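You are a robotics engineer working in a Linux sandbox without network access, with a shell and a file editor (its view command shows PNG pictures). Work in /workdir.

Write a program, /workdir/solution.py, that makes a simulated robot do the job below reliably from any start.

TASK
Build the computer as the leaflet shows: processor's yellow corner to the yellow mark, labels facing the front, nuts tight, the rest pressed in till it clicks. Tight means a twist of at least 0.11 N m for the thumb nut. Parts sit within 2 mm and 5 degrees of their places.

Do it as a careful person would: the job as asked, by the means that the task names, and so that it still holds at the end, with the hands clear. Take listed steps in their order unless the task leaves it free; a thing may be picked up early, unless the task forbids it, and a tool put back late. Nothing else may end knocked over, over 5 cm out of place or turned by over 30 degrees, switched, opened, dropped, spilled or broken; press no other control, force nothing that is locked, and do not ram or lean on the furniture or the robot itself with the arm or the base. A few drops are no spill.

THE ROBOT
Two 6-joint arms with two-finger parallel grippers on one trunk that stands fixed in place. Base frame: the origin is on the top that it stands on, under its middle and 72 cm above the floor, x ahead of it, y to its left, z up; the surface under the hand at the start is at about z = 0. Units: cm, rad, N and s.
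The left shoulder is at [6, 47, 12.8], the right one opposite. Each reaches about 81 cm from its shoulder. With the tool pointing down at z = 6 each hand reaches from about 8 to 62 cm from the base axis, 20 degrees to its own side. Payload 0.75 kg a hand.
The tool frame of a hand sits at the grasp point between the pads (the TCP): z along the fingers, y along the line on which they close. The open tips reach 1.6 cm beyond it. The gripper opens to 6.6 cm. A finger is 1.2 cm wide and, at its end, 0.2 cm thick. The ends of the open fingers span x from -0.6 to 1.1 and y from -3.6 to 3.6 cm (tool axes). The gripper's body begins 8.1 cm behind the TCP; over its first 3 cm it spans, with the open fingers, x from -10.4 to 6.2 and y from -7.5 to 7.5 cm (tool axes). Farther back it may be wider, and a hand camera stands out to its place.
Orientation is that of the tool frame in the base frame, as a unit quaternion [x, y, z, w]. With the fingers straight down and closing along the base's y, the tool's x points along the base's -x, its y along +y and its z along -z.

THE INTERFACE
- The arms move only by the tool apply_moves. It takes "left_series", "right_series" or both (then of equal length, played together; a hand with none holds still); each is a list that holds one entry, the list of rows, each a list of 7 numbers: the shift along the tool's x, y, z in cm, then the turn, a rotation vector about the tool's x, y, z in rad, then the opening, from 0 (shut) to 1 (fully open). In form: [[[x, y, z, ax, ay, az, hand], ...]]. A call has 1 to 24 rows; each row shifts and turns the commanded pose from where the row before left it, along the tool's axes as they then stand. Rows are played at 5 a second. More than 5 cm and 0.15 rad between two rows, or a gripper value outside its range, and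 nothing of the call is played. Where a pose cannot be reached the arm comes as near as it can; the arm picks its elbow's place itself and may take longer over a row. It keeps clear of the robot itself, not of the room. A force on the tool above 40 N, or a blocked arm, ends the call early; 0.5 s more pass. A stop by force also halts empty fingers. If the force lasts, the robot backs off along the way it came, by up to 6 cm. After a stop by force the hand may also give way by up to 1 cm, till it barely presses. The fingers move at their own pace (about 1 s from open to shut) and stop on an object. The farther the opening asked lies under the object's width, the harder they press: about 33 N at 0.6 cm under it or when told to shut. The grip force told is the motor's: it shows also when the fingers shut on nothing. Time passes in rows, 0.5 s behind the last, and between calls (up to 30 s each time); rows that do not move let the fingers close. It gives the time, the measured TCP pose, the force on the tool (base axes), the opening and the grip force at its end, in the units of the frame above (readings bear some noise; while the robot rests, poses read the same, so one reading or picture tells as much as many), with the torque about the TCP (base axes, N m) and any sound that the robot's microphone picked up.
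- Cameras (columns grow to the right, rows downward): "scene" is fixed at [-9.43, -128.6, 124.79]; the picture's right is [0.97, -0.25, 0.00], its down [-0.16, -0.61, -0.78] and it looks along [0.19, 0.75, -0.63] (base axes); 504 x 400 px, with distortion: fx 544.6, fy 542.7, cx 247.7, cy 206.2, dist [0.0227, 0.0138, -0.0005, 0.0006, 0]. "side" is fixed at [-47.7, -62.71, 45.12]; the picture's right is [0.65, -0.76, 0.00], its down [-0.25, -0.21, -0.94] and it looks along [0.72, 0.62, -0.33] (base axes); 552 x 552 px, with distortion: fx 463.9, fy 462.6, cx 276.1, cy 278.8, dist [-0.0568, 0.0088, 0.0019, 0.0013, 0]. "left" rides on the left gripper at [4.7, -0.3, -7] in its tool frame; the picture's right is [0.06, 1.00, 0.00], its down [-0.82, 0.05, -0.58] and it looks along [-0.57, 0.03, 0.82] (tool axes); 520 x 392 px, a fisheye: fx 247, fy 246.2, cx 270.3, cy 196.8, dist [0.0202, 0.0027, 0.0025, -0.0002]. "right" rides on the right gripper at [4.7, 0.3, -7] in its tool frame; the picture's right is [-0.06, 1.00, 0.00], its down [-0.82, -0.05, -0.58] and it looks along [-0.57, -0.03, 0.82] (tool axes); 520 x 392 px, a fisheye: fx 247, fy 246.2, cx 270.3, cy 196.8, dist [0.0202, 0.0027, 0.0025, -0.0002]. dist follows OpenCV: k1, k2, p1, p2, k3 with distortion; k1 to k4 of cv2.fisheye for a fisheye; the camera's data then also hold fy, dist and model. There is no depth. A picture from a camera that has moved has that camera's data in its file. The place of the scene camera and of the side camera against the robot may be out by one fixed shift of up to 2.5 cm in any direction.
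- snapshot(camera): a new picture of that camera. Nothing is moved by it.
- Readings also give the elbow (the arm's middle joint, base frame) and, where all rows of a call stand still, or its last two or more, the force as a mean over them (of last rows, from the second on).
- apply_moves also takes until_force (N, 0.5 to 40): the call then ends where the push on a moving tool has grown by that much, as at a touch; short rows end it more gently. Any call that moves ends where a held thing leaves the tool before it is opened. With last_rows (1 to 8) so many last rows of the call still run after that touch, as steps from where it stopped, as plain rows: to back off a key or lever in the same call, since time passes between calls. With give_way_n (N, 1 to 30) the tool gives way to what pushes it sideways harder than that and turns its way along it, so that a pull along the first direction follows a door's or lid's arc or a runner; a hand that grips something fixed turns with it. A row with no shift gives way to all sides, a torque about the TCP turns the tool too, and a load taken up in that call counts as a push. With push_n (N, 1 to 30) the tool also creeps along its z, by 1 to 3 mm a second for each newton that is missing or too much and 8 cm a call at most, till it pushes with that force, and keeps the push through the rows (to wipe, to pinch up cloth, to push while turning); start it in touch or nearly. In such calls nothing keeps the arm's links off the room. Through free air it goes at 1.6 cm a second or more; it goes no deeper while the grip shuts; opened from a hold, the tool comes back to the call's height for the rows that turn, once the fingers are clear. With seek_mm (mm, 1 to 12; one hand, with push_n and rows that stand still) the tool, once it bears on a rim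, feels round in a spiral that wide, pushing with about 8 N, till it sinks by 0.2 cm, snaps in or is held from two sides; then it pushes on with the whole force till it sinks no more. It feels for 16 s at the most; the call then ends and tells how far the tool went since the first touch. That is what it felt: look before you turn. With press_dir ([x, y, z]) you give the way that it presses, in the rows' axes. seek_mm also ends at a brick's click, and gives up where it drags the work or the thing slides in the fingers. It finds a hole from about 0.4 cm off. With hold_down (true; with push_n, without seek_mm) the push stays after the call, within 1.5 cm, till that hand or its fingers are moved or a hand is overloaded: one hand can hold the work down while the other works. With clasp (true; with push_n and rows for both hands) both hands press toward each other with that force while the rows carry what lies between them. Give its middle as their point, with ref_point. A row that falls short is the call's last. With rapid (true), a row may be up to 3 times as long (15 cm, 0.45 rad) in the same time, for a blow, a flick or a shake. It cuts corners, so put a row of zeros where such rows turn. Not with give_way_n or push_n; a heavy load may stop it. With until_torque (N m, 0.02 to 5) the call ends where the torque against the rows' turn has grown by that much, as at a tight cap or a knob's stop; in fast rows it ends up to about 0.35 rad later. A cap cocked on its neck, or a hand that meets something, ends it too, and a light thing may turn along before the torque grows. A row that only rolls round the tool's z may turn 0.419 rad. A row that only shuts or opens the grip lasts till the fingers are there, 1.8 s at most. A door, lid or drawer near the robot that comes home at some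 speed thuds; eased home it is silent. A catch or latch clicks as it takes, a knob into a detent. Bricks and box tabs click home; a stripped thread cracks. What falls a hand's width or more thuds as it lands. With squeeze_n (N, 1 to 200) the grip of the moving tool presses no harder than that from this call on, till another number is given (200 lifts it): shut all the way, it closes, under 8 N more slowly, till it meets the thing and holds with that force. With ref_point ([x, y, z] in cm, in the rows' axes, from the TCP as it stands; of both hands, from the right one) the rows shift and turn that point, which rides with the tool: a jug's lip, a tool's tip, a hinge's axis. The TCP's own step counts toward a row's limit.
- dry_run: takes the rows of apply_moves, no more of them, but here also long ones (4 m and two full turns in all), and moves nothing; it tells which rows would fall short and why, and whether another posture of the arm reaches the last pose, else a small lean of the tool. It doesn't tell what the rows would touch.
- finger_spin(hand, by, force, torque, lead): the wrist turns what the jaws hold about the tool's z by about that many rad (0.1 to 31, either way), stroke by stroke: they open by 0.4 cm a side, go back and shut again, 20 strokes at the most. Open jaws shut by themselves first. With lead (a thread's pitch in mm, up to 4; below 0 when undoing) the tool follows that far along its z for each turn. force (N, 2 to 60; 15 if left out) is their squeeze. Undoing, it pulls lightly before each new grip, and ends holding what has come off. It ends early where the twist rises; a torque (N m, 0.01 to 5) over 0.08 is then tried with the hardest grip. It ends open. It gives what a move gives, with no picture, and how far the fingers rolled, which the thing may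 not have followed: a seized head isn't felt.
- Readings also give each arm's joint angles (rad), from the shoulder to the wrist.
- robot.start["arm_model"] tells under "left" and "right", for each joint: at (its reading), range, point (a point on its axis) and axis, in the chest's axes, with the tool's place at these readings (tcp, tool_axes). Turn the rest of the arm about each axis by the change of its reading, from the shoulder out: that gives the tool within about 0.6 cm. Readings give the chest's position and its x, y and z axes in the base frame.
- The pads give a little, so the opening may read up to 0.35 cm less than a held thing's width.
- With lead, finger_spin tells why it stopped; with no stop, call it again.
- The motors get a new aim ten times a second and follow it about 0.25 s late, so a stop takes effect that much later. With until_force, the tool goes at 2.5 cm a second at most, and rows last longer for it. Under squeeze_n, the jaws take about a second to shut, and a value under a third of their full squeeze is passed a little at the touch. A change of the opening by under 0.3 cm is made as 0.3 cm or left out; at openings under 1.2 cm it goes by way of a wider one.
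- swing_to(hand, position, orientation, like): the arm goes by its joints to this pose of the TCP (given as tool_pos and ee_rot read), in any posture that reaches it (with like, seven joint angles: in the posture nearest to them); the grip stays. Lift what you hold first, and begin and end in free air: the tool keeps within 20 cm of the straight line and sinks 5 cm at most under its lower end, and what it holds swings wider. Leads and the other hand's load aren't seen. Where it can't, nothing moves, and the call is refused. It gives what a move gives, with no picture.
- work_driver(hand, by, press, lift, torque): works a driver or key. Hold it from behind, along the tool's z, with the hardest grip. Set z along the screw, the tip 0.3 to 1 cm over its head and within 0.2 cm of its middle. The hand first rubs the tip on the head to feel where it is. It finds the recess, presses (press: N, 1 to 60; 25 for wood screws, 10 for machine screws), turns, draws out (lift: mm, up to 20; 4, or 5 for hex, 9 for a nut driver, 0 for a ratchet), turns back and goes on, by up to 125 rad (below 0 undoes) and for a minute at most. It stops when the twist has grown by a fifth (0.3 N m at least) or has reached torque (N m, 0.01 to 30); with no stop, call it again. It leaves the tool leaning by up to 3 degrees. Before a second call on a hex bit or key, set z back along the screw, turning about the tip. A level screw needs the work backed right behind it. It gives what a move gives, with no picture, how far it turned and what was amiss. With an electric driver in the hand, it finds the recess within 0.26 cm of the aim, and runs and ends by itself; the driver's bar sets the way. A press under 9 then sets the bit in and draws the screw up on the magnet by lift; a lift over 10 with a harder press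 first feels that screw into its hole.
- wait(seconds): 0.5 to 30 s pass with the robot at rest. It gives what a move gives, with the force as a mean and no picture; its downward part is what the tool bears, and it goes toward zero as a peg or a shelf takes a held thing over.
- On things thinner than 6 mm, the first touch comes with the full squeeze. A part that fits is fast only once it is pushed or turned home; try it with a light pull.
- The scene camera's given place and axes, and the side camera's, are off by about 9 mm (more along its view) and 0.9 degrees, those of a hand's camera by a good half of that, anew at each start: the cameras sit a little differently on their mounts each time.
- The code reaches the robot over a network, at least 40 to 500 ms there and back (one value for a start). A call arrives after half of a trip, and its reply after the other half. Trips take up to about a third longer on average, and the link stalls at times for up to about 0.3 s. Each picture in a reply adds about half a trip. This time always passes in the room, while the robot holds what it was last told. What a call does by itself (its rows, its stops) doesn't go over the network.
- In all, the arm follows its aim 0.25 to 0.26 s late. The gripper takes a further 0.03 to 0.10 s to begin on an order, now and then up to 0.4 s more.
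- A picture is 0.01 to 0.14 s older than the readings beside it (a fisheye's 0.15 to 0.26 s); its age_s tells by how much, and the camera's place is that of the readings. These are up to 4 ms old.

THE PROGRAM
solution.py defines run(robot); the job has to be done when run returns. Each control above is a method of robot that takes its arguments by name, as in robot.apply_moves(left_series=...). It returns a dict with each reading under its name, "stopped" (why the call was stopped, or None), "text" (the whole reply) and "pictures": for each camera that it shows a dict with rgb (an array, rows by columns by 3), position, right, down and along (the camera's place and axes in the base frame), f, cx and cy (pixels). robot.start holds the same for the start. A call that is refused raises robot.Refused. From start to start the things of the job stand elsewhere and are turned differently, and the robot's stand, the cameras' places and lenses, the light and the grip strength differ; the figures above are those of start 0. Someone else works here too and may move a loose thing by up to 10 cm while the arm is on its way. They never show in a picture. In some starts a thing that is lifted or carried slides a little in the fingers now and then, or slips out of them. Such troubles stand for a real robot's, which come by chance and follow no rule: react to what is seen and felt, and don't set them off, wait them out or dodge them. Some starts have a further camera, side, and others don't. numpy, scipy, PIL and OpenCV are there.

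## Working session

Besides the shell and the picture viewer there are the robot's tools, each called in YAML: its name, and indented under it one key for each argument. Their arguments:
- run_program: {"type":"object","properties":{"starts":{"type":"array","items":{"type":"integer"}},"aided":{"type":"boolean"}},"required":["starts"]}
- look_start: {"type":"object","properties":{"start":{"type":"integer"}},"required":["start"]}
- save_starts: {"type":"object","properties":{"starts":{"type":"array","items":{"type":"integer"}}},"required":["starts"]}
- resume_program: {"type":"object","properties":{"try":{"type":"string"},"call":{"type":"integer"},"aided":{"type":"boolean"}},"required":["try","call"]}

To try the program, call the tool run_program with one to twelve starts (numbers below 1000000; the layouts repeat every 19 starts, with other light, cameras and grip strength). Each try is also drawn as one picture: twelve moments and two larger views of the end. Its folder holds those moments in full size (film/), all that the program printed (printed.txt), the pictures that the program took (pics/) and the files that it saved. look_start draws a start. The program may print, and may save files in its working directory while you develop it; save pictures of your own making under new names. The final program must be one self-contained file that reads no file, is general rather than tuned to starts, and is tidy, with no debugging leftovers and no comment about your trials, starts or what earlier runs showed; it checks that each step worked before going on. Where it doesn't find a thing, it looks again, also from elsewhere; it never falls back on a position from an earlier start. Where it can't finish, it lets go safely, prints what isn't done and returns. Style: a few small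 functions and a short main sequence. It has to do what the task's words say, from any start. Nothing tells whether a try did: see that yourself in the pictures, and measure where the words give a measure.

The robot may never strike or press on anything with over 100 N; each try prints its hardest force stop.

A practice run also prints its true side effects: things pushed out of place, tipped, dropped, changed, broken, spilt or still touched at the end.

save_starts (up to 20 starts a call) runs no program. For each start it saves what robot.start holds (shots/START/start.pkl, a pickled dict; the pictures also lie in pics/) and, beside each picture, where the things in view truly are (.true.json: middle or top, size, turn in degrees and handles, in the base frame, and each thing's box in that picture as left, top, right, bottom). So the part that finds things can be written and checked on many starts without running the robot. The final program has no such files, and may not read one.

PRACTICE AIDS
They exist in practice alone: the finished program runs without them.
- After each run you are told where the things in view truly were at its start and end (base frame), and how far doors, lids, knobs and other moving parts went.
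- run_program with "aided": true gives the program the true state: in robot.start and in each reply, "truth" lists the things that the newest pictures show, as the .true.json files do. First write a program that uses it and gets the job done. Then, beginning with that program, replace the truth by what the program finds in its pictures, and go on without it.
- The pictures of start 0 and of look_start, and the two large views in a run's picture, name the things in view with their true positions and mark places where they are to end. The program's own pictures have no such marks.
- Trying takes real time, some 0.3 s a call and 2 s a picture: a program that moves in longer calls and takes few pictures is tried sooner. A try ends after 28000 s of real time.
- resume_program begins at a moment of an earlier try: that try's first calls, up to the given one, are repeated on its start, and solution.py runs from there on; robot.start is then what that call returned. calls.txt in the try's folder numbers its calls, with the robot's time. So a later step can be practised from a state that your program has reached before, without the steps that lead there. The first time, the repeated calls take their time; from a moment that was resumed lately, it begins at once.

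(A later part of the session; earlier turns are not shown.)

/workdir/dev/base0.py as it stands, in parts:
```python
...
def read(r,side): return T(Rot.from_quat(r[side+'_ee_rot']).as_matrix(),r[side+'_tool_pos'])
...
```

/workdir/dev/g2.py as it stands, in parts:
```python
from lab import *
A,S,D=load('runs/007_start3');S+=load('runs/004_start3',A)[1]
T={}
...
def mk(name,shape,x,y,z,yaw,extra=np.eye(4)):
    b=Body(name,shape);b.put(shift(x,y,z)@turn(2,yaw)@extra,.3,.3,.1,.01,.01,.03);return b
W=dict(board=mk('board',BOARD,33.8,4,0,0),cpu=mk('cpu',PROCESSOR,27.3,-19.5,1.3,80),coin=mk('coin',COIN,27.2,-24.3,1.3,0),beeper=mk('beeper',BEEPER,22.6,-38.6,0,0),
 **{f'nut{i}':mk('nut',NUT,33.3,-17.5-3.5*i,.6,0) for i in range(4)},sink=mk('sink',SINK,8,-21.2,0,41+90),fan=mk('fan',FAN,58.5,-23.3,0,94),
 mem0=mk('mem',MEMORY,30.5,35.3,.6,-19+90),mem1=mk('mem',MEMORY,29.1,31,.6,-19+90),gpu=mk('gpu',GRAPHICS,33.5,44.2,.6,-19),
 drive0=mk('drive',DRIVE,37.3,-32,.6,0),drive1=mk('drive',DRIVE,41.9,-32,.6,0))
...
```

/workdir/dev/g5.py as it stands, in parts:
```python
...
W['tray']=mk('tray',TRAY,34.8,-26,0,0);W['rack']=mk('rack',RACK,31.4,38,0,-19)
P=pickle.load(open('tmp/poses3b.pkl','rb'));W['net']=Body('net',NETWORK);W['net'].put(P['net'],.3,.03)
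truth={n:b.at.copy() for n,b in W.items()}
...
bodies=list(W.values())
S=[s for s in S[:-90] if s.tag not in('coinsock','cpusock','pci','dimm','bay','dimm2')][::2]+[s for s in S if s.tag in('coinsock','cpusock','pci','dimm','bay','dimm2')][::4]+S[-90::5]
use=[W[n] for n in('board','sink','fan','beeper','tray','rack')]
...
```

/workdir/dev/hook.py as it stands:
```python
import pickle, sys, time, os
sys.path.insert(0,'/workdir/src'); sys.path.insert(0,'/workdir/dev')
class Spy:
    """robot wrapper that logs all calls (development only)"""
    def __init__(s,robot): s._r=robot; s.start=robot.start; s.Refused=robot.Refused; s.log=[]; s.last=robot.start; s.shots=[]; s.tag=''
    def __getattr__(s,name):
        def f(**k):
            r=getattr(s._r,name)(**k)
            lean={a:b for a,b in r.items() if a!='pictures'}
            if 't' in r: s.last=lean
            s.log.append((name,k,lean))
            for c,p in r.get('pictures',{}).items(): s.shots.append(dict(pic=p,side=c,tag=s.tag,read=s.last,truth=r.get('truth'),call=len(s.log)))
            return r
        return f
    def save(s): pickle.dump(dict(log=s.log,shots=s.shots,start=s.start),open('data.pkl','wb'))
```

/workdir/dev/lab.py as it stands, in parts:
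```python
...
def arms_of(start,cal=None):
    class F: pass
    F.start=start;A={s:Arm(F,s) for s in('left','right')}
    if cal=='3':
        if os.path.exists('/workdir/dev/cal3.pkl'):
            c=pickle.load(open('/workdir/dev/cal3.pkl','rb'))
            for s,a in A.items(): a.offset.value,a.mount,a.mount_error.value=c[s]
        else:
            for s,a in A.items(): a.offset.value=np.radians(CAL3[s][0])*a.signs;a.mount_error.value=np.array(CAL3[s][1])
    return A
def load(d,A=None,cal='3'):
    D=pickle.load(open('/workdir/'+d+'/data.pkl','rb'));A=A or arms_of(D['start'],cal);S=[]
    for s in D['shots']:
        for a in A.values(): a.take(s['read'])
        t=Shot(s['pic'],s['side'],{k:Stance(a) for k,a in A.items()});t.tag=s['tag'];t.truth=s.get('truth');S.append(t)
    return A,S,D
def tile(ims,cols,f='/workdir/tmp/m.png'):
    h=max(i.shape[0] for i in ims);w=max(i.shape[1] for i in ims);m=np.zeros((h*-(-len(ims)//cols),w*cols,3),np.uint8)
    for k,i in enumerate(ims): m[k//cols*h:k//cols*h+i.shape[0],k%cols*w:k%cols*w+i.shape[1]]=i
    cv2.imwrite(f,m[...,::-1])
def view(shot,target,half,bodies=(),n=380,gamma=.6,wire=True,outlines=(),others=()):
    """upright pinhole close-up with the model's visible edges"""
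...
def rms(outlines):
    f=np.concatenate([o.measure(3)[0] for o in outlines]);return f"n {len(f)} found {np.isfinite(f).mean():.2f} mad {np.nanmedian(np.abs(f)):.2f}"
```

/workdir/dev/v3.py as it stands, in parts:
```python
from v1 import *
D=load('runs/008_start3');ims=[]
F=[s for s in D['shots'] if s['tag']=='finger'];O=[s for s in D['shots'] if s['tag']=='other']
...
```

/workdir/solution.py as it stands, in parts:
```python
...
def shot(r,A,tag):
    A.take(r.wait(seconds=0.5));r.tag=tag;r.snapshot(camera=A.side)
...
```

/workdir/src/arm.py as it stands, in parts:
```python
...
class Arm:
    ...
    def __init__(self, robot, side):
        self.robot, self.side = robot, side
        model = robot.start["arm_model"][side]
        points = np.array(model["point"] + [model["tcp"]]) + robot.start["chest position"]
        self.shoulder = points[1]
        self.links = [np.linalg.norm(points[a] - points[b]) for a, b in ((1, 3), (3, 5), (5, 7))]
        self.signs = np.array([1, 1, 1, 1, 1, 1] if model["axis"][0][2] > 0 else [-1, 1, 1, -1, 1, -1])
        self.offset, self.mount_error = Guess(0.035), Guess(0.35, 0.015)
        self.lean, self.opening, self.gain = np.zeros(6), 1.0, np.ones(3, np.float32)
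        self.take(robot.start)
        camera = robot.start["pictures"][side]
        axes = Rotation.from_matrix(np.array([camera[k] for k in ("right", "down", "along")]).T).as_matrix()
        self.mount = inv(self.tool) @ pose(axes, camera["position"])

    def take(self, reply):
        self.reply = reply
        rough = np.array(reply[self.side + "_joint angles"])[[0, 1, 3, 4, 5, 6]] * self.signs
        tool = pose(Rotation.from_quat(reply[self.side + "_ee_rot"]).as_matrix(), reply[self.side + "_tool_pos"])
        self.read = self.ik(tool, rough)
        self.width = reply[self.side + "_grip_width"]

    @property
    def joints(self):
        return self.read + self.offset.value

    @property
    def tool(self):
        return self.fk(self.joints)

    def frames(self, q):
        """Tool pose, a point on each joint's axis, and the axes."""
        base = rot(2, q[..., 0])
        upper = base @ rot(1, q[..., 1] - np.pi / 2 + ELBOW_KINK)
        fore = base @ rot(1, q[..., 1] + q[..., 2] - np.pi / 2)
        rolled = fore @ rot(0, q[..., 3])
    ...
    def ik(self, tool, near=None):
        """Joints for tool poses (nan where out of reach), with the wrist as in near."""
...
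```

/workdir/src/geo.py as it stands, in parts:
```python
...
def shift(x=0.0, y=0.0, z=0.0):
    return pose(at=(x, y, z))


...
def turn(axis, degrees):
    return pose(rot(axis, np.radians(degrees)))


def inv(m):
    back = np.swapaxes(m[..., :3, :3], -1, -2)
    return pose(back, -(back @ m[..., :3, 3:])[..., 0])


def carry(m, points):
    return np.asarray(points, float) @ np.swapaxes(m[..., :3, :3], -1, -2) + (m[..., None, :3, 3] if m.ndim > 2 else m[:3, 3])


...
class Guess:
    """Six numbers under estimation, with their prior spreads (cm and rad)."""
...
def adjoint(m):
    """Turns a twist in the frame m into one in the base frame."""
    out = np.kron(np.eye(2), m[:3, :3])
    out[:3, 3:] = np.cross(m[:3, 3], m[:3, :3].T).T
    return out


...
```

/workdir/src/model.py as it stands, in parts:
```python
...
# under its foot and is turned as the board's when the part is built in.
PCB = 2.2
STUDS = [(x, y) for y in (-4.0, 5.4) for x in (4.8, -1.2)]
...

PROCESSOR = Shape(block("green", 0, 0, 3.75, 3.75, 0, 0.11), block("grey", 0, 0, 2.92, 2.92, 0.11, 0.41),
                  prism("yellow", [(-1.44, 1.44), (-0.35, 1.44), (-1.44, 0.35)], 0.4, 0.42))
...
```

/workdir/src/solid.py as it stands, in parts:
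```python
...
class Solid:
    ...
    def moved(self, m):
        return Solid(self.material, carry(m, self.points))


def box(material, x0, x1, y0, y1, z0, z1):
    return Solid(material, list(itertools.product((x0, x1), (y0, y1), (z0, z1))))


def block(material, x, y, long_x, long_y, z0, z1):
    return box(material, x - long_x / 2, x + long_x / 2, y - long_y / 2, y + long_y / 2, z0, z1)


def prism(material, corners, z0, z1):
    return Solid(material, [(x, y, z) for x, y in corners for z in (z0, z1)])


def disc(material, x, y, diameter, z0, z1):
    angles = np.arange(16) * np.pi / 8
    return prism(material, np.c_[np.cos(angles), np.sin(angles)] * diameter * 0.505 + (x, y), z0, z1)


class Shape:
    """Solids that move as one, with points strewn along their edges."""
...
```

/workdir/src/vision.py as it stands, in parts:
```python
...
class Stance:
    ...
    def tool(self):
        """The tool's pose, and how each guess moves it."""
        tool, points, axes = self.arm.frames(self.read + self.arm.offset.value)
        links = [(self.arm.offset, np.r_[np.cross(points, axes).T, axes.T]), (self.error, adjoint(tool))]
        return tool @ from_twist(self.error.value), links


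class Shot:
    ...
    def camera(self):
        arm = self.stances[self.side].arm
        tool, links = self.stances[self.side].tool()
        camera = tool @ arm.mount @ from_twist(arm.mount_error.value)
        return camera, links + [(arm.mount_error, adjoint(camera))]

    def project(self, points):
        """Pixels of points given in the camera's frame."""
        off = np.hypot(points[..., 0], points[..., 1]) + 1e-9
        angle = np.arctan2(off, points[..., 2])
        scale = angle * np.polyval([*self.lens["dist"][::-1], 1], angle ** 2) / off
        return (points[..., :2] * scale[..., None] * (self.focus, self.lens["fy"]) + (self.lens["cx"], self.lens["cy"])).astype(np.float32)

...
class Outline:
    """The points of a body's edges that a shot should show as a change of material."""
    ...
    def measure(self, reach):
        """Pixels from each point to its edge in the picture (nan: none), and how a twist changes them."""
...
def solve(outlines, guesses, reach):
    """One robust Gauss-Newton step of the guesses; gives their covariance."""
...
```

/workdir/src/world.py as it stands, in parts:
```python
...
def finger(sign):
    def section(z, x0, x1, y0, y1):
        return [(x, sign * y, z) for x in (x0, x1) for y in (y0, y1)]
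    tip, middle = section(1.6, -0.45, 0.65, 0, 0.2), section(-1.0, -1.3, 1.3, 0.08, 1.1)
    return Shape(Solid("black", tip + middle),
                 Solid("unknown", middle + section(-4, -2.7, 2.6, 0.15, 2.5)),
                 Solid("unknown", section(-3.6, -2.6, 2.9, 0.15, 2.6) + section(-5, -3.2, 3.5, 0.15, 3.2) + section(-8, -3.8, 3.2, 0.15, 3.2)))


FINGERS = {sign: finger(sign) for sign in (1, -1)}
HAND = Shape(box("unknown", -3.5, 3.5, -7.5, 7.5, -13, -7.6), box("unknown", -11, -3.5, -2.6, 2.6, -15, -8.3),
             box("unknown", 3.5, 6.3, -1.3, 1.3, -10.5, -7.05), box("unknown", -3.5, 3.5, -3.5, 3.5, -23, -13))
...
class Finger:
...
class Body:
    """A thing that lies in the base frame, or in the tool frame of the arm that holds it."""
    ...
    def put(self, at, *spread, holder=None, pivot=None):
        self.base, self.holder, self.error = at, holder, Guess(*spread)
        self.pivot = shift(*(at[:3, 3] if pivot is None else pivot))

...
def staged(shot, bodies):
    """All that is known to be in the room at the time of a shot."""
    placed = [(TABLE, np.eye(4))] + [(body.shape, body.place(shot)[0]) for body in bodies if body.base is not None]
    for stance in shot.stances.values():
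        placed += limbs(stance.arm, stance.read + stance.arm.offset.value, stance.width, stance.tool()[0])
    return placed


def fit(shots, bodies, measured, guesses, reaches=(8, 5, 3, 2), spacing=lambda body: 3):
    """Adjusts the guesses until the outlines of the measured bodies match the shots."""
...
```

```bash
cd /workdir; python3 - <<'E'
a=open('src/arm.py').read()
a=a.replace("self.shoulder = points[1]","self.root = points[1]")
a=a.replace("self.offset, self.mount_error = Guess(0.035), Guess(0.35, 0.015)","self.offset, self.footing, self.mount_error = Guess(0.035), Guess(0.5, 0.5, 0.2, 1e-6, 1e-6, 1e-6), Guess(0.3, 0.012)")
a=a.replace("self.read = self.ik(tool, rough)","self.read = self.ik(shift(*self.footing.value[:3]) @ tool, rough)")
a=a.replace("""    @property
    def joints(self):""","""    @property
    def shoulder(self):
        return self.root + self.footing.value[:3]

    @property
    def joints(self):""")
open('src/arm.py','w').write(a)
v=open('src/vision.py').read()
v=v.replace("axes.T]), (self.error, adjoint(tool))]","axes.T]),\n                 (self.arm.footing, np.eye(6)), (self.error, adjoint(tool))]")
open('src/vision.py','w').write(v)
l=open('dev/lab.py').read()
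l=l.replace("a.offset.value,a.mount,a.mount_error.value=c[s]","a.offset.value,a.mount,a.mount_error.value,a.footing.value=(list(c[s])+[np.zeros(6)])[:4]")
l+='''def savecal(A): pickle.dump({s:(a.offset.value,a.mount,a.mount_error.value,a.footing.value) for s,a in A.items()},open('/workdir/dev/cal3.pkl','wb'))
def showcal(A):
    for a in A.values(): print(np.degrees(a.offset.value).round(2),a.footing.value[:3].round(2),a.mount_error.value[:3].round(3),np.degrees(a.mount_error.value[3:]).round(2))
'''
open('dev/lab.py','w').write(l)
E
cat > dev/g6.py <<'E'
from g2 import *
W['tray']=mk('tray',TRAY,34.8,-26,0,0);W['rack']=mk('rack',RACK,31.4,38,0,-19)
P=pickle.load(open('tmp/poses3b.pkl','rb'));W['net']=Body('net',NETWORK);W['net'].put(P['net'],.3,.03)
for n in('gpu','mem0','mem1'): W[n].put(P[n],.3,.03)
for n in('sink','fan','beeper','tray','rack'): W[n].put(W[n].at,.03,.03,.02,.003,.003,.005)
W['board'].put(W['board'].at,.01,.01,.03,1e-4,1e-4,1e-4)
bodies=list(W.values());S8=load('runs/008_start3',A)[1];O=[s for s in S8 if s.tag=='other']
bt=('coinsock','cpusock','pci','dimm','bay','dimm2')
SS=[s for s in S[:-90] if s.tag not in bt][::2]+[s for s in S if s.tag in bt][::3]+S[-90::4]+O[::3]
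use=[W[n] for n in('board','sink','fan','beeper','tray','rack','cpu')]
G=[g for a in A.values() for g in(a.offset,a.footing,a.mount_error)]
o,_=fit(SS,bodies,use,G+[b.error for b in use],(12,8,6,4,3),lambda b:6);print(rms(o));showcal(A);savecal(A)
print({b.name:b.error.value[:3].round(2) for b in use})
o,_=fit(O,bodies,use,[],(6,4,3));print(rms(o))
g=np.stack(np.meshgrid(np.arange(-13,8,.1),np.arange(-.5,6,.1),np.arange(1.9,-8.2,-.25),indexing='ij'),-1)
for name,OO,w in(('open',O[:8],6.59),('shut',O[8:],0)):
  for sign in(1,):
    occ=np.ones(g.shape[:3],bool)
    for s in OO:
        m=inv(s.camera()[0])@s.stances['left'].tool()[0];p=s.project(carry(m,(g*[1,sign,1]+[0,sign*w/2,0]).reshape(-1,3))).reshape(g.shape[0],-1,2)
        v=cv2.remap(s.rgb.max(2),p,None,cv2.INTER_LINEAR).reshape(occ.shape);occ&=v<135
    print(name)
    for k in list(range(0,8))+list(range(8,g.shape[2],3)):
        lab=cv2.connectedComponents(cv2.dilate(occ[:,:,k].astype(np.uint8),np.ones((3,3),np.uint8)))[1];q=g[:,:,k][occ[:,:,k]];q=q[np.abs(q[:,0])<1.2+.5*(1.9-g[0,0,k,2])]
        if len(q): print(' z %.2f x %.1f..%.1f y %.1f..%.1f'%(q[0,2],q[:,0].min(),q[:,0].max(),q[:,1].min(),q[:,1].max()),end=';')
    print()
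F=[Finger(s,k) for s in A for k in(1,-1)]
class H:
    shape=HAND
    def place(shot): return shot.stances['left'].tool()
tile([view(s,carry(s.stances['left'].tool()[0],[0,0,-4]),11,F[:2]+[H],500) for s in(O[0],O[1],O[4],O[5],O[8],O[12])],3)
E
time python3 dev/g6.py
```

```text
n 28091 found 0.89 mad 0.23
[ 0.87  0.01 -0.03 -2.81  0.23 -0.48] [0.1  0.34 0.07] [ 0.285 -0.132  0.385] [ 0.2   0.2  -0.08]
[-0.48  0.16 -0.15  1.25  2.18 -1.71] [ 0.71 -0.11  0.07] [ 0.316 -0.094 -0.086] [-0.42  0.31 -0.2 ]
{'board': array([ 0.01,  0.02, -0.12]), 'sink': array([-0.06, -0.05,  0.01]), 'fan': array([-0.  , -0.04, -0.  ]), 'beeper': array([-0.01, -0.09,  0.  ]), 'tray': array([ 0.01, -0.08, -0.01]), 'rack': array([0.  , 0.07, 0.05]), 'cpu': array([-0.02, -0.06,  0.04])}
n 8279 found 0.93 mad 0.18
open
 z 1.40 x -0.1..0.8 y -0.1..0.3; z 1.15 x -0.3..0.9 y -0.1..0.4; z 0.90 x -0.3..0.9 y -0.1..0.5; z 0.65 x -0.5..1.0 y -0.1..0.6; z 0.40 x -0.6..1.1 y -0.0..0.8; z 0.15 x -0.8..1.1 y -0.0..0.9; z -0.10 x -0.8..1.2 y -0.0..1.0; z -0.85 x -1.2..1.4 y -0.0..1.4; z -1.60 x -1.4..1.6 y 0.1..1.8; z -2.35 x -1.8..1.7 y 0.2..2.2; z -3.10 x -2.2..1.9 y 0.3..2.5; z -3.85 x -2.4..2.2 y 0.3..2.6; z -4.60 x -2.6..2.7 y 0.2..2.6; z -5.35 x -2.6..2.7 y 0.3..2.6; z -6.10 x -2.2..2.4 y -0.0..3.5; z -6.85 x -2.0..2.0 y -0.5..4.0; z -7.60 x -2.0..1.9 y -0.5..4.2;
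shut
 z 1.40 x -0.2..0.8 y -0.4..0.4; z 1.15 x -0.3..0.9 y -0.5..0.5; z 0.90 x -0.4..1.0 y -0.5..0.5; z 0.65 x -0.6..1.1 y -0.5..0.6; z 0.40 x -0.7..1.1 y -0.5..0.7; z 0.15 x -0.8..1.2 y -0.5..0.9; z -0.10 x -0.9..1.3 y -0.5..1.0; z -0.85 x -1.3..1.5 y -0.5..1.4; z -1.60 x -1.7..1.7 y -0.5..1.8; z -2.35 x -2.1..2.0 y -0.5..2.2; z -3.10 x -2.4..2.2 y -0.5..2.5; z -3.85 x -2.7..2.7 y -0.5..2.8; z -4.60 x -2.9..2.9 y -0.5..2.8; z -5.35 x -2.7..2.7 y -0.5..2.8; z -6.10 x -2.7..2.6 y -0.5..4.2; z -6.85 x -3.2..4.8 y -0.5..5.9; z -7.60 x -2.8..5.7 y -0.5..5.9;
real	0m38.749s
user	0m58.034s
sys	0m0.821s
```

View /workdir/tmp/m.png

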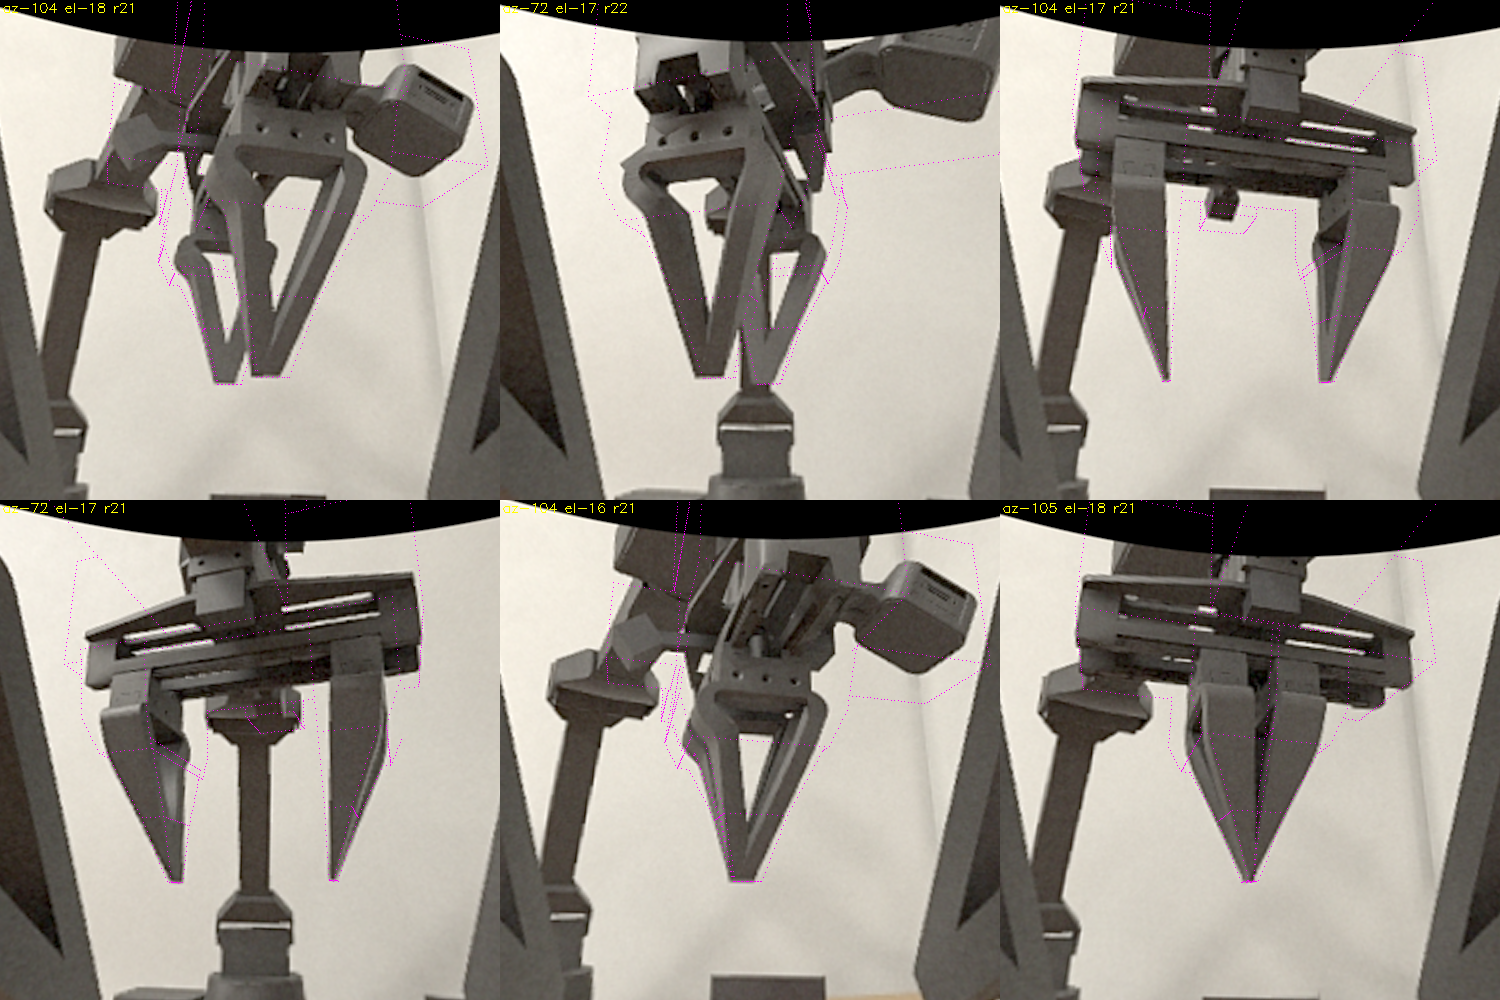

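```bash
cd /workdir; python3 - <<'E'
import re
m=open('src/model.py').read()
a=m.index('PCB = 2.2');b=m.index('PROCESSOR =')
m=m[:a]+'''PCB = 2.06
STUDS = [(x, y) for y in (-4.0, 5.4) for x in (4.8, -1.2)]
BOARD = Shape(box("black", -10, 10, -15.5, 15.5, 0.4, PCB - 1.2), *[solid.moved(shift(z=PCB)) for solid in (
    box("board", -9.5, 9.5, -6.0, 15.0, -0.16, 0),
    block("black", 1.8, 0.7, 4.48, 4.52, 0, 0.35), block("gold", 1.8, 0.7, 3.35, 3.35, 0.3, 0.36),
    *[block("black", 1.8, y, 4.48, 0.35, 0.3, 0.5) for y in (-1.385, 2.785)],
    prism("yellow", [(-0.05, 4.04), (-1.52, 4.04), (-1.52, 2.56)], 0, 0.02),
    block("black", -2.88, 7.13, 1.4, 2.0, 0, 0.19), block("white", -2.2, -5.39, 3.6, 1.04, 0, 1.2),
    disc("black", -6.59, 12.74, 2.45, 0, 0.38), disc("white", -8.0, 9.73, 1.72, 0, 0.45), disc("unknown", -8.0, 9.73, 1.25, 0, 0.46),
    block("black", 3.22, 9.84, 9.16, 0.8, 0, 1.06), block("black", 6.42, 13.74, 4.05, 0.8, 0, 1.06),
    *[block("black", x, 1.11, 0.7, 14.0, 0, 0.55) for x in (-5.6, -7.8)],
    *[block("white", x, y, 0.57, 0.33, 0.6, 1.43) for x in (-5.6, -7.8) for y in (-5.82, 8.04)],
    *[block("black", x, -11.0, 1.66, 8.0, -1.2, 1.78) for x in (-4, 4)],
    *[block("black", 5.72, 4.5 - 1.25 * i, 0.6, 0.8, 0, 0.32) for i in range(7)],
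    *[disc("metal", 6.62, 4.5 - 1.25 * i, 0.66, 0, 0.8) for i in range(7)],
    *[block("metal", 8.62, y, 2.0, wide, 0, top) for y, wide, top in
      ((6.11, 1.8, 2.82), (3.8, 1.6, 1.62), (1.4, 1.6, 2.62), (-1.8, 3.2, 1.4), (-4.6, 1.6, 3.01))],
    *[disc("metal", x, y, wide, 0, top) for x, y in STUDS for wide, top in ((0.88, 1.13), (0.5, 2.2))])])

'''+m[b:]
open('src/model.py','w').write(m)
E
cat > dev/g7.py <<'E'
from lab import *
import world
A,S8,_=load('runs/008_start3');O=[s for s in S8 if s.tag=='other'];Fs=[s for s in S8 if s.tag=='finger']
S4=load('runs/004_start3',A)[1][::4]
B=Body('board',BOARD);B.put(shift(33.8,4,0.02),.01,.01,.03,1e-4,1e-4,1e-4)
world.TABLE=Shape(box("table", -8, 70, -62, 62, -1, 0),box('white',-200,200,70,71,-50,200))
p=np.array([1.55,-.1,.8,0,.2, -1.8,1.8,.15,2.1]);ZM=-2.5
def pts(p,f):
    a=np.r_[p[1:5],p[0]];b=np.r_[p[5:9],ZM];s=a+(b-a)*f[:,2:]
    return np.c_[s[:,0]+(s[:,1]-s[:,0])*f[:,0],s[:,2]+(s[:,3]-s[:,2])*f[:,1],s[:,4]]
def frac(p,P):
    t=(P[:,2]-p[0])/(ZM-p[0]);s=p[1:5]+(p[5:9]-p[1:5])*t[:,None]
    return np.c_[(P[:,0]-s[:,0])/(s[:,1]-s[:,0]),(P[:,1]-s[:,2])/(s[:,3]-s[:,2]),t]
cube=np.array(list(itertools.product((0,1),repeat=3)),float)
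G=[g for a in A.values() for g in(a.offset,a.mount_error)]
old={k:FINGERS[k].solids[2] for k in(1,-1)}
for it,reach in enumerate((8,6,5,4,4,3,3,3,3,2,2,2)):
    for k in(1,-1): FINGERS[k]=Shape(Solid('black',pts(p,cube)*[1,k,1]),box('unknown',-2.9,2.9,k*.1,k*2.9,-8,-3.2),Solid('unknown',pts(p,cube*[1,1,.2]+[0,0,.999])*[1,k,1]))
    F=[Finger(s,k) for s in A for k in(1,-1)]
    o=[]
    for s in O+Fs+S4:
        pl=staged(s,[B]);o+=[Outline(s,f,pl,3) for f in F if s.tag=='other' or f.side==s.side]+[Outline(s,B,pl,8)]
    o=[x for x in o if len(x.marks)]
    H=np.eye(9)/.1**2;b=np.zeros(9)
    for x in o:
        if x.body is B: continue
        f,sl=x.measure(reach);ok=np.isfinite(f);k=x.body.sign;g=sl[ok,:3]@x.body.place(x.shot)[0][:3,:3]*[1,k,1];fr=frac(p,x.marks[ok,:3]*[1,k,1])
        J=np.array([((pts(p+e*1e-3,fr)-pts(p,fr))*g).sum(1)/1e-3 for e in np.eye(9)]).T;w=1/(1+(f[ok]/(.4*reach))**2)**2
        H+=J.T*w@J;b+=J.T@(w*f[ok])
    p=p+np.linalg.solve(H,b)
    if it>1: solve(o,[a.mount_error for a in A.values()][:0]+G+[t.error for s in O+Fs+S4 for t in s.stances.values() if s.tag=='other' or t.arm.side==s.side],reach)
    if it%3==2: print(p.round(3),rms([x for x in o if x.body is not B and x.body.side==x.shot.side]),rms([x for x in o if x.body is not B and x.body.side!=x.shot.side]))
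showcal(A)
tile([view(s,carry(s.stances[s.side if s.tag!='other' else 'left'].tool()[0],[0,0,0]),5.5,F,500,wire=False,outlines=o) for s in(Fs[0],Fs[4],Fs[13],Fs[16],O[0],O[4])],3)
E
time python3 dev/g7.py
```

```text
[ 1.608 -0.169  0.83   0.008  0.176 -1.741  1.658  0.459  1.984] n 6354 found 0.90 mad 0.20 n 734 found 1.00 mad 0.13
[ 1.619 -0.161  0.837 -0.004  0.15  -1.681  1.648  0.428  2.005] n 6447 found 0.90 mad 0.09 n 730 found 1.00 mad 0.12
[ 1.611 -0.156  0.841 -0.005  0.149 -1.669  1.649  0.423  2.003] n 6451 found 0.90 mad 0.08 n 730 found 1.00 mad 0.12
[ 1.61  -0.155  0.841 -0.006  0.15  -1.665  1.646  0.421  2.01 ] n 6438 found 0.90 mad 0.08 n 731 found 1.00 mad 0.11
[ 0.8  -0.03 -0.09 -2.77  0.26 -0.27] [0.1  0.34 0.07] [ 0.251 -0.165  0.458] [ 0.22  0.41 -0.22]
[-0.37  0.09 -0.16  1.13  2.18 -2.01] [ 0.71 -0.11  0.07] [ 0.345 -0.073 -0.049] [-0.35  0.05  0.11]
real	0m16.840s
user	0m19.754s
sys	0m0.283s
```

View /workdir/tmp/m.png

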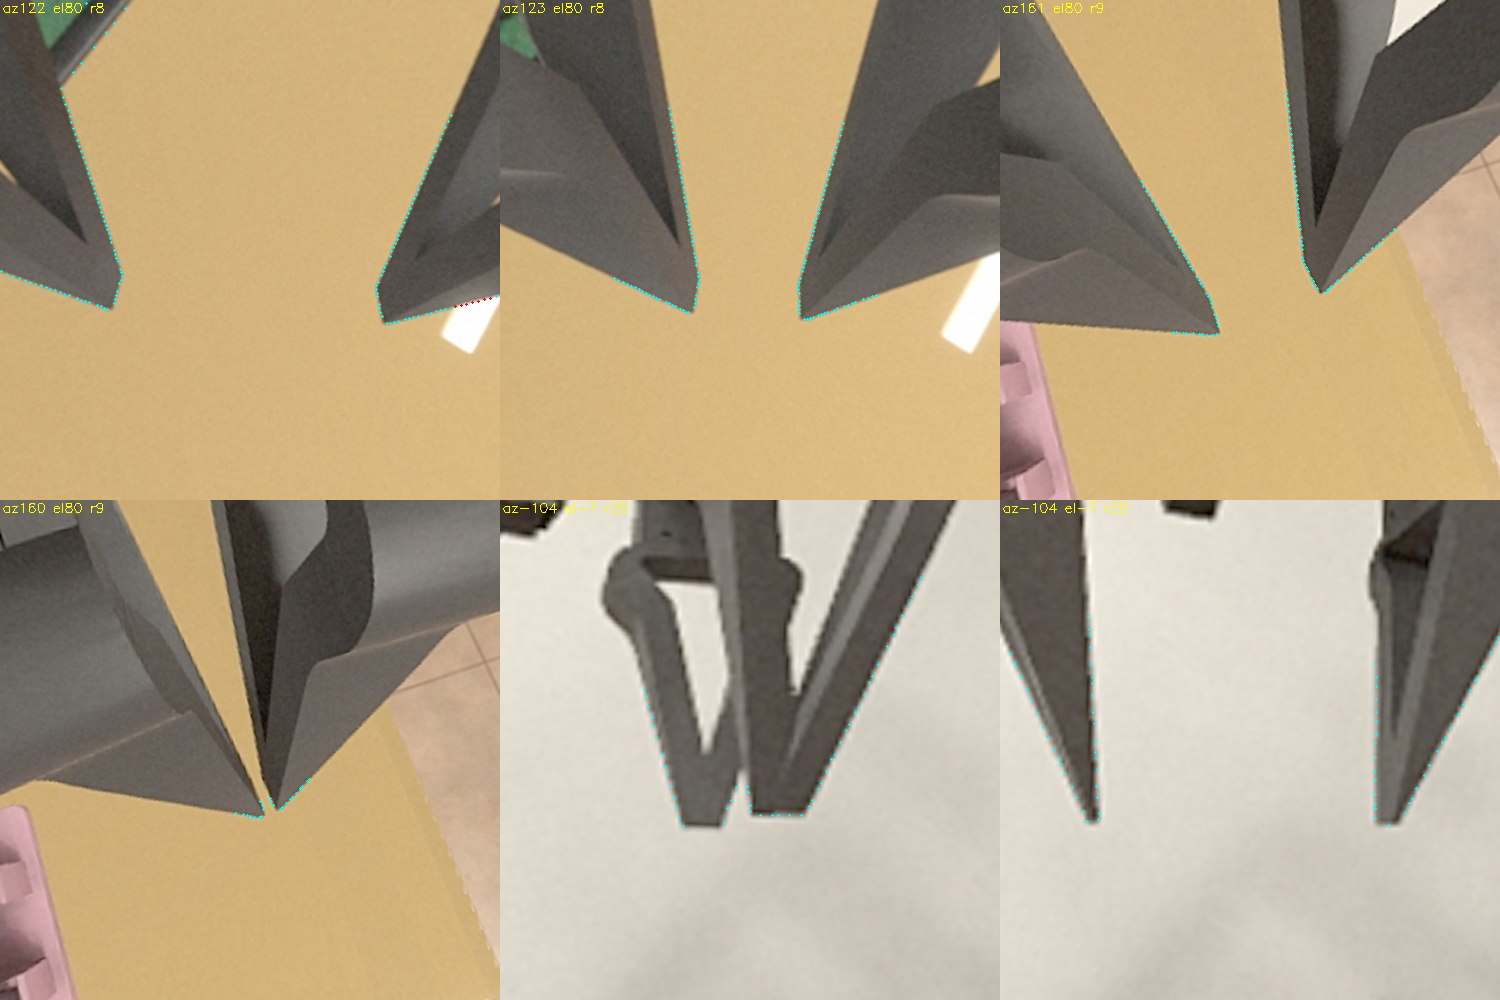

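```bash
cd /workdir; python3 - <<'E'
w=open('src/world.py').read()
a=w.index('    tip, middle =');b=w.index('FINGERS =')
w=w[:a]+'''    middle, knuckle = section(-2.5, -1.665, 1.645, 0.42, 2.01), section(-4.6, -2.9, 3.0, 0.55, 2.85)
    return Shape(Solid("black", section(1.61, -0.155, 0.84, 0, 0.15) + middle), Solid("unknown", middle + knuckle),
                 Solid("unknown", knuckle + section(-7.6, -2.9, 2.9, 0.55, 2.85)))


'''+w[b:]
w=w.replace('box("unknown", -3.5, 3.5, -7.5, 7.5, -13, -7.6), box("unknown", -11, -3.5, -2.6, 2.6, -15, -8.3)','box("unknown", -2.5, 2.5, -7.5, 7.5, -12.5, -7.6), box("unknown", -10.5, -2.5, -2.4, 2.4, -14, -8.1)')
open('src/world.py','w').write(w)
E
python3 - <<'E'
import cv2,numpy as np
ims=[]
for i in (0,1,2,4,6,7,8,9,10,11,12,13,14,15,16,17):
    im=cv2.imread(f'/workdir/shots/{i}/pics/000_scene.png')[90:400,60:460].copy();cv2.putText(im,str(i),(4,20),0,.7,(0,0,255),2);ims.append(im)
cv2.imwrite('/workdir/tmp/m.png',np.vstack([np.hstack(ims[k:k+4]) for k in range(0,16,4)]))
E
```

```text
(no output)
```

View /workdir/tmp/m.png

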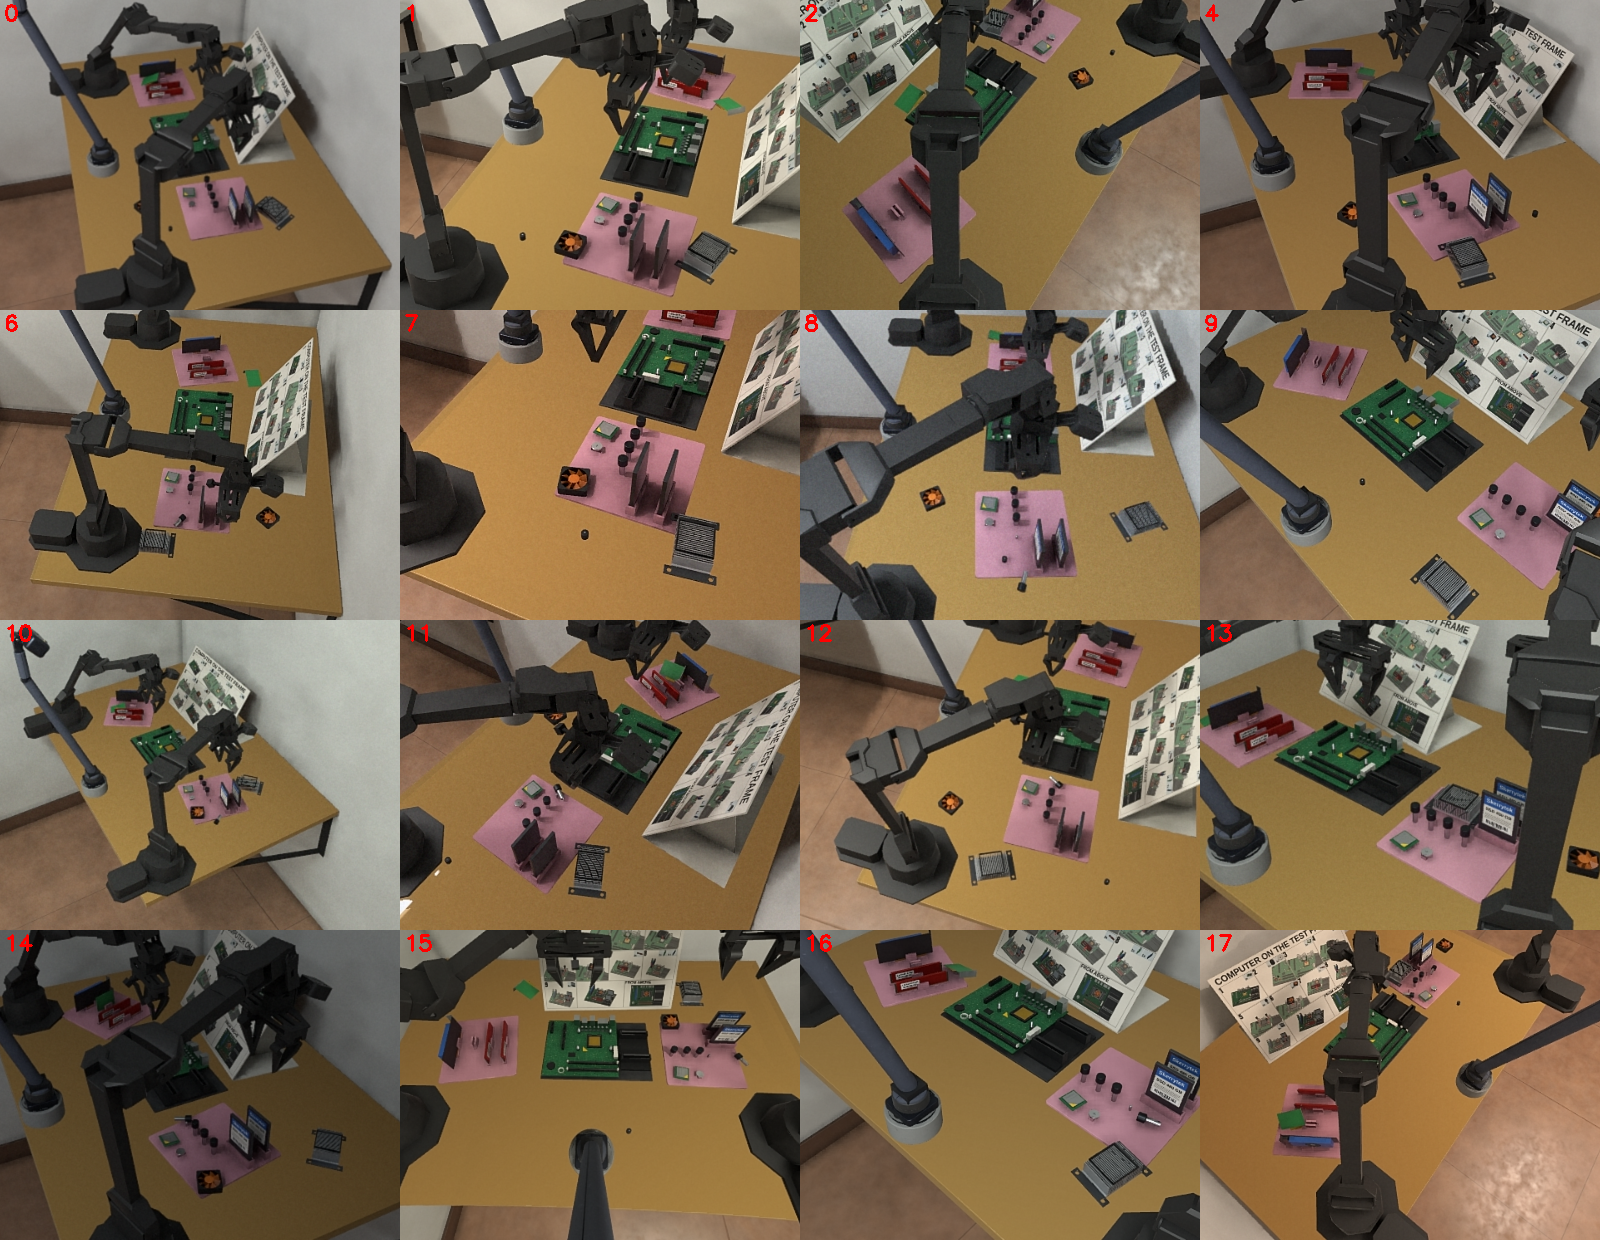

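```bash
cd /workdir; cat > dev/g8.py <<'E'
from lab import *
A,S8,_=load('runs/008_start3');R=[s for s in S8 if s.tag=='room'];O=[s for s in S8 if s.tag=='other']
L=Body('leaf',Shape(box('white',0,.3,-21,21,0,30)));L.put(shift(51.5,4,0)@turn(1,20),1,.1)
room=Body('room',Shape(box("table", -6, 70, -62, 62, -1, 0),box('white',-30,72,66,67,0,60),box('white',72,73,-80,66,0,60),
 *[disc('black',6,y,22,0,1) for y in(47,-47)],*[disc('black',6,y,14,0,8) for y in(47,-47)],disc('grey',0,0,10,0,5),disc('grey',0,0,5,0,30)));room.put(np.eye(4),1,1)
def ov(s):
    im=np.ascontiguousarray((255*(np.clip(s.rgb,0,255)/255.)**.7).astype(np.uint8));C=s.camera()[0]
    for b,col in((L,(255,0,0)),(room,(0,0,255))):
        W=np.concatenate([np.linspace(*e[0],int(np.linalg.norm(e[0][0]-e[0][1])*2)+2) for so in b.shape.solids for e in so.edges if e[1][0]@e[1][1]<.9])
        for x,y in s.project(carry(inv(C)@b.at,W)).astype(int): cv2.circle(im,(int(x),int(y)),1,col,-1)
    return im[::-1,::-1]
tile([ov(s) for s in [R[i] for i in(0,2,3,4,5,8,10,11)]+[O[0]]],3)
E
python3 dev/g8.py
```

```text
(no output)
```

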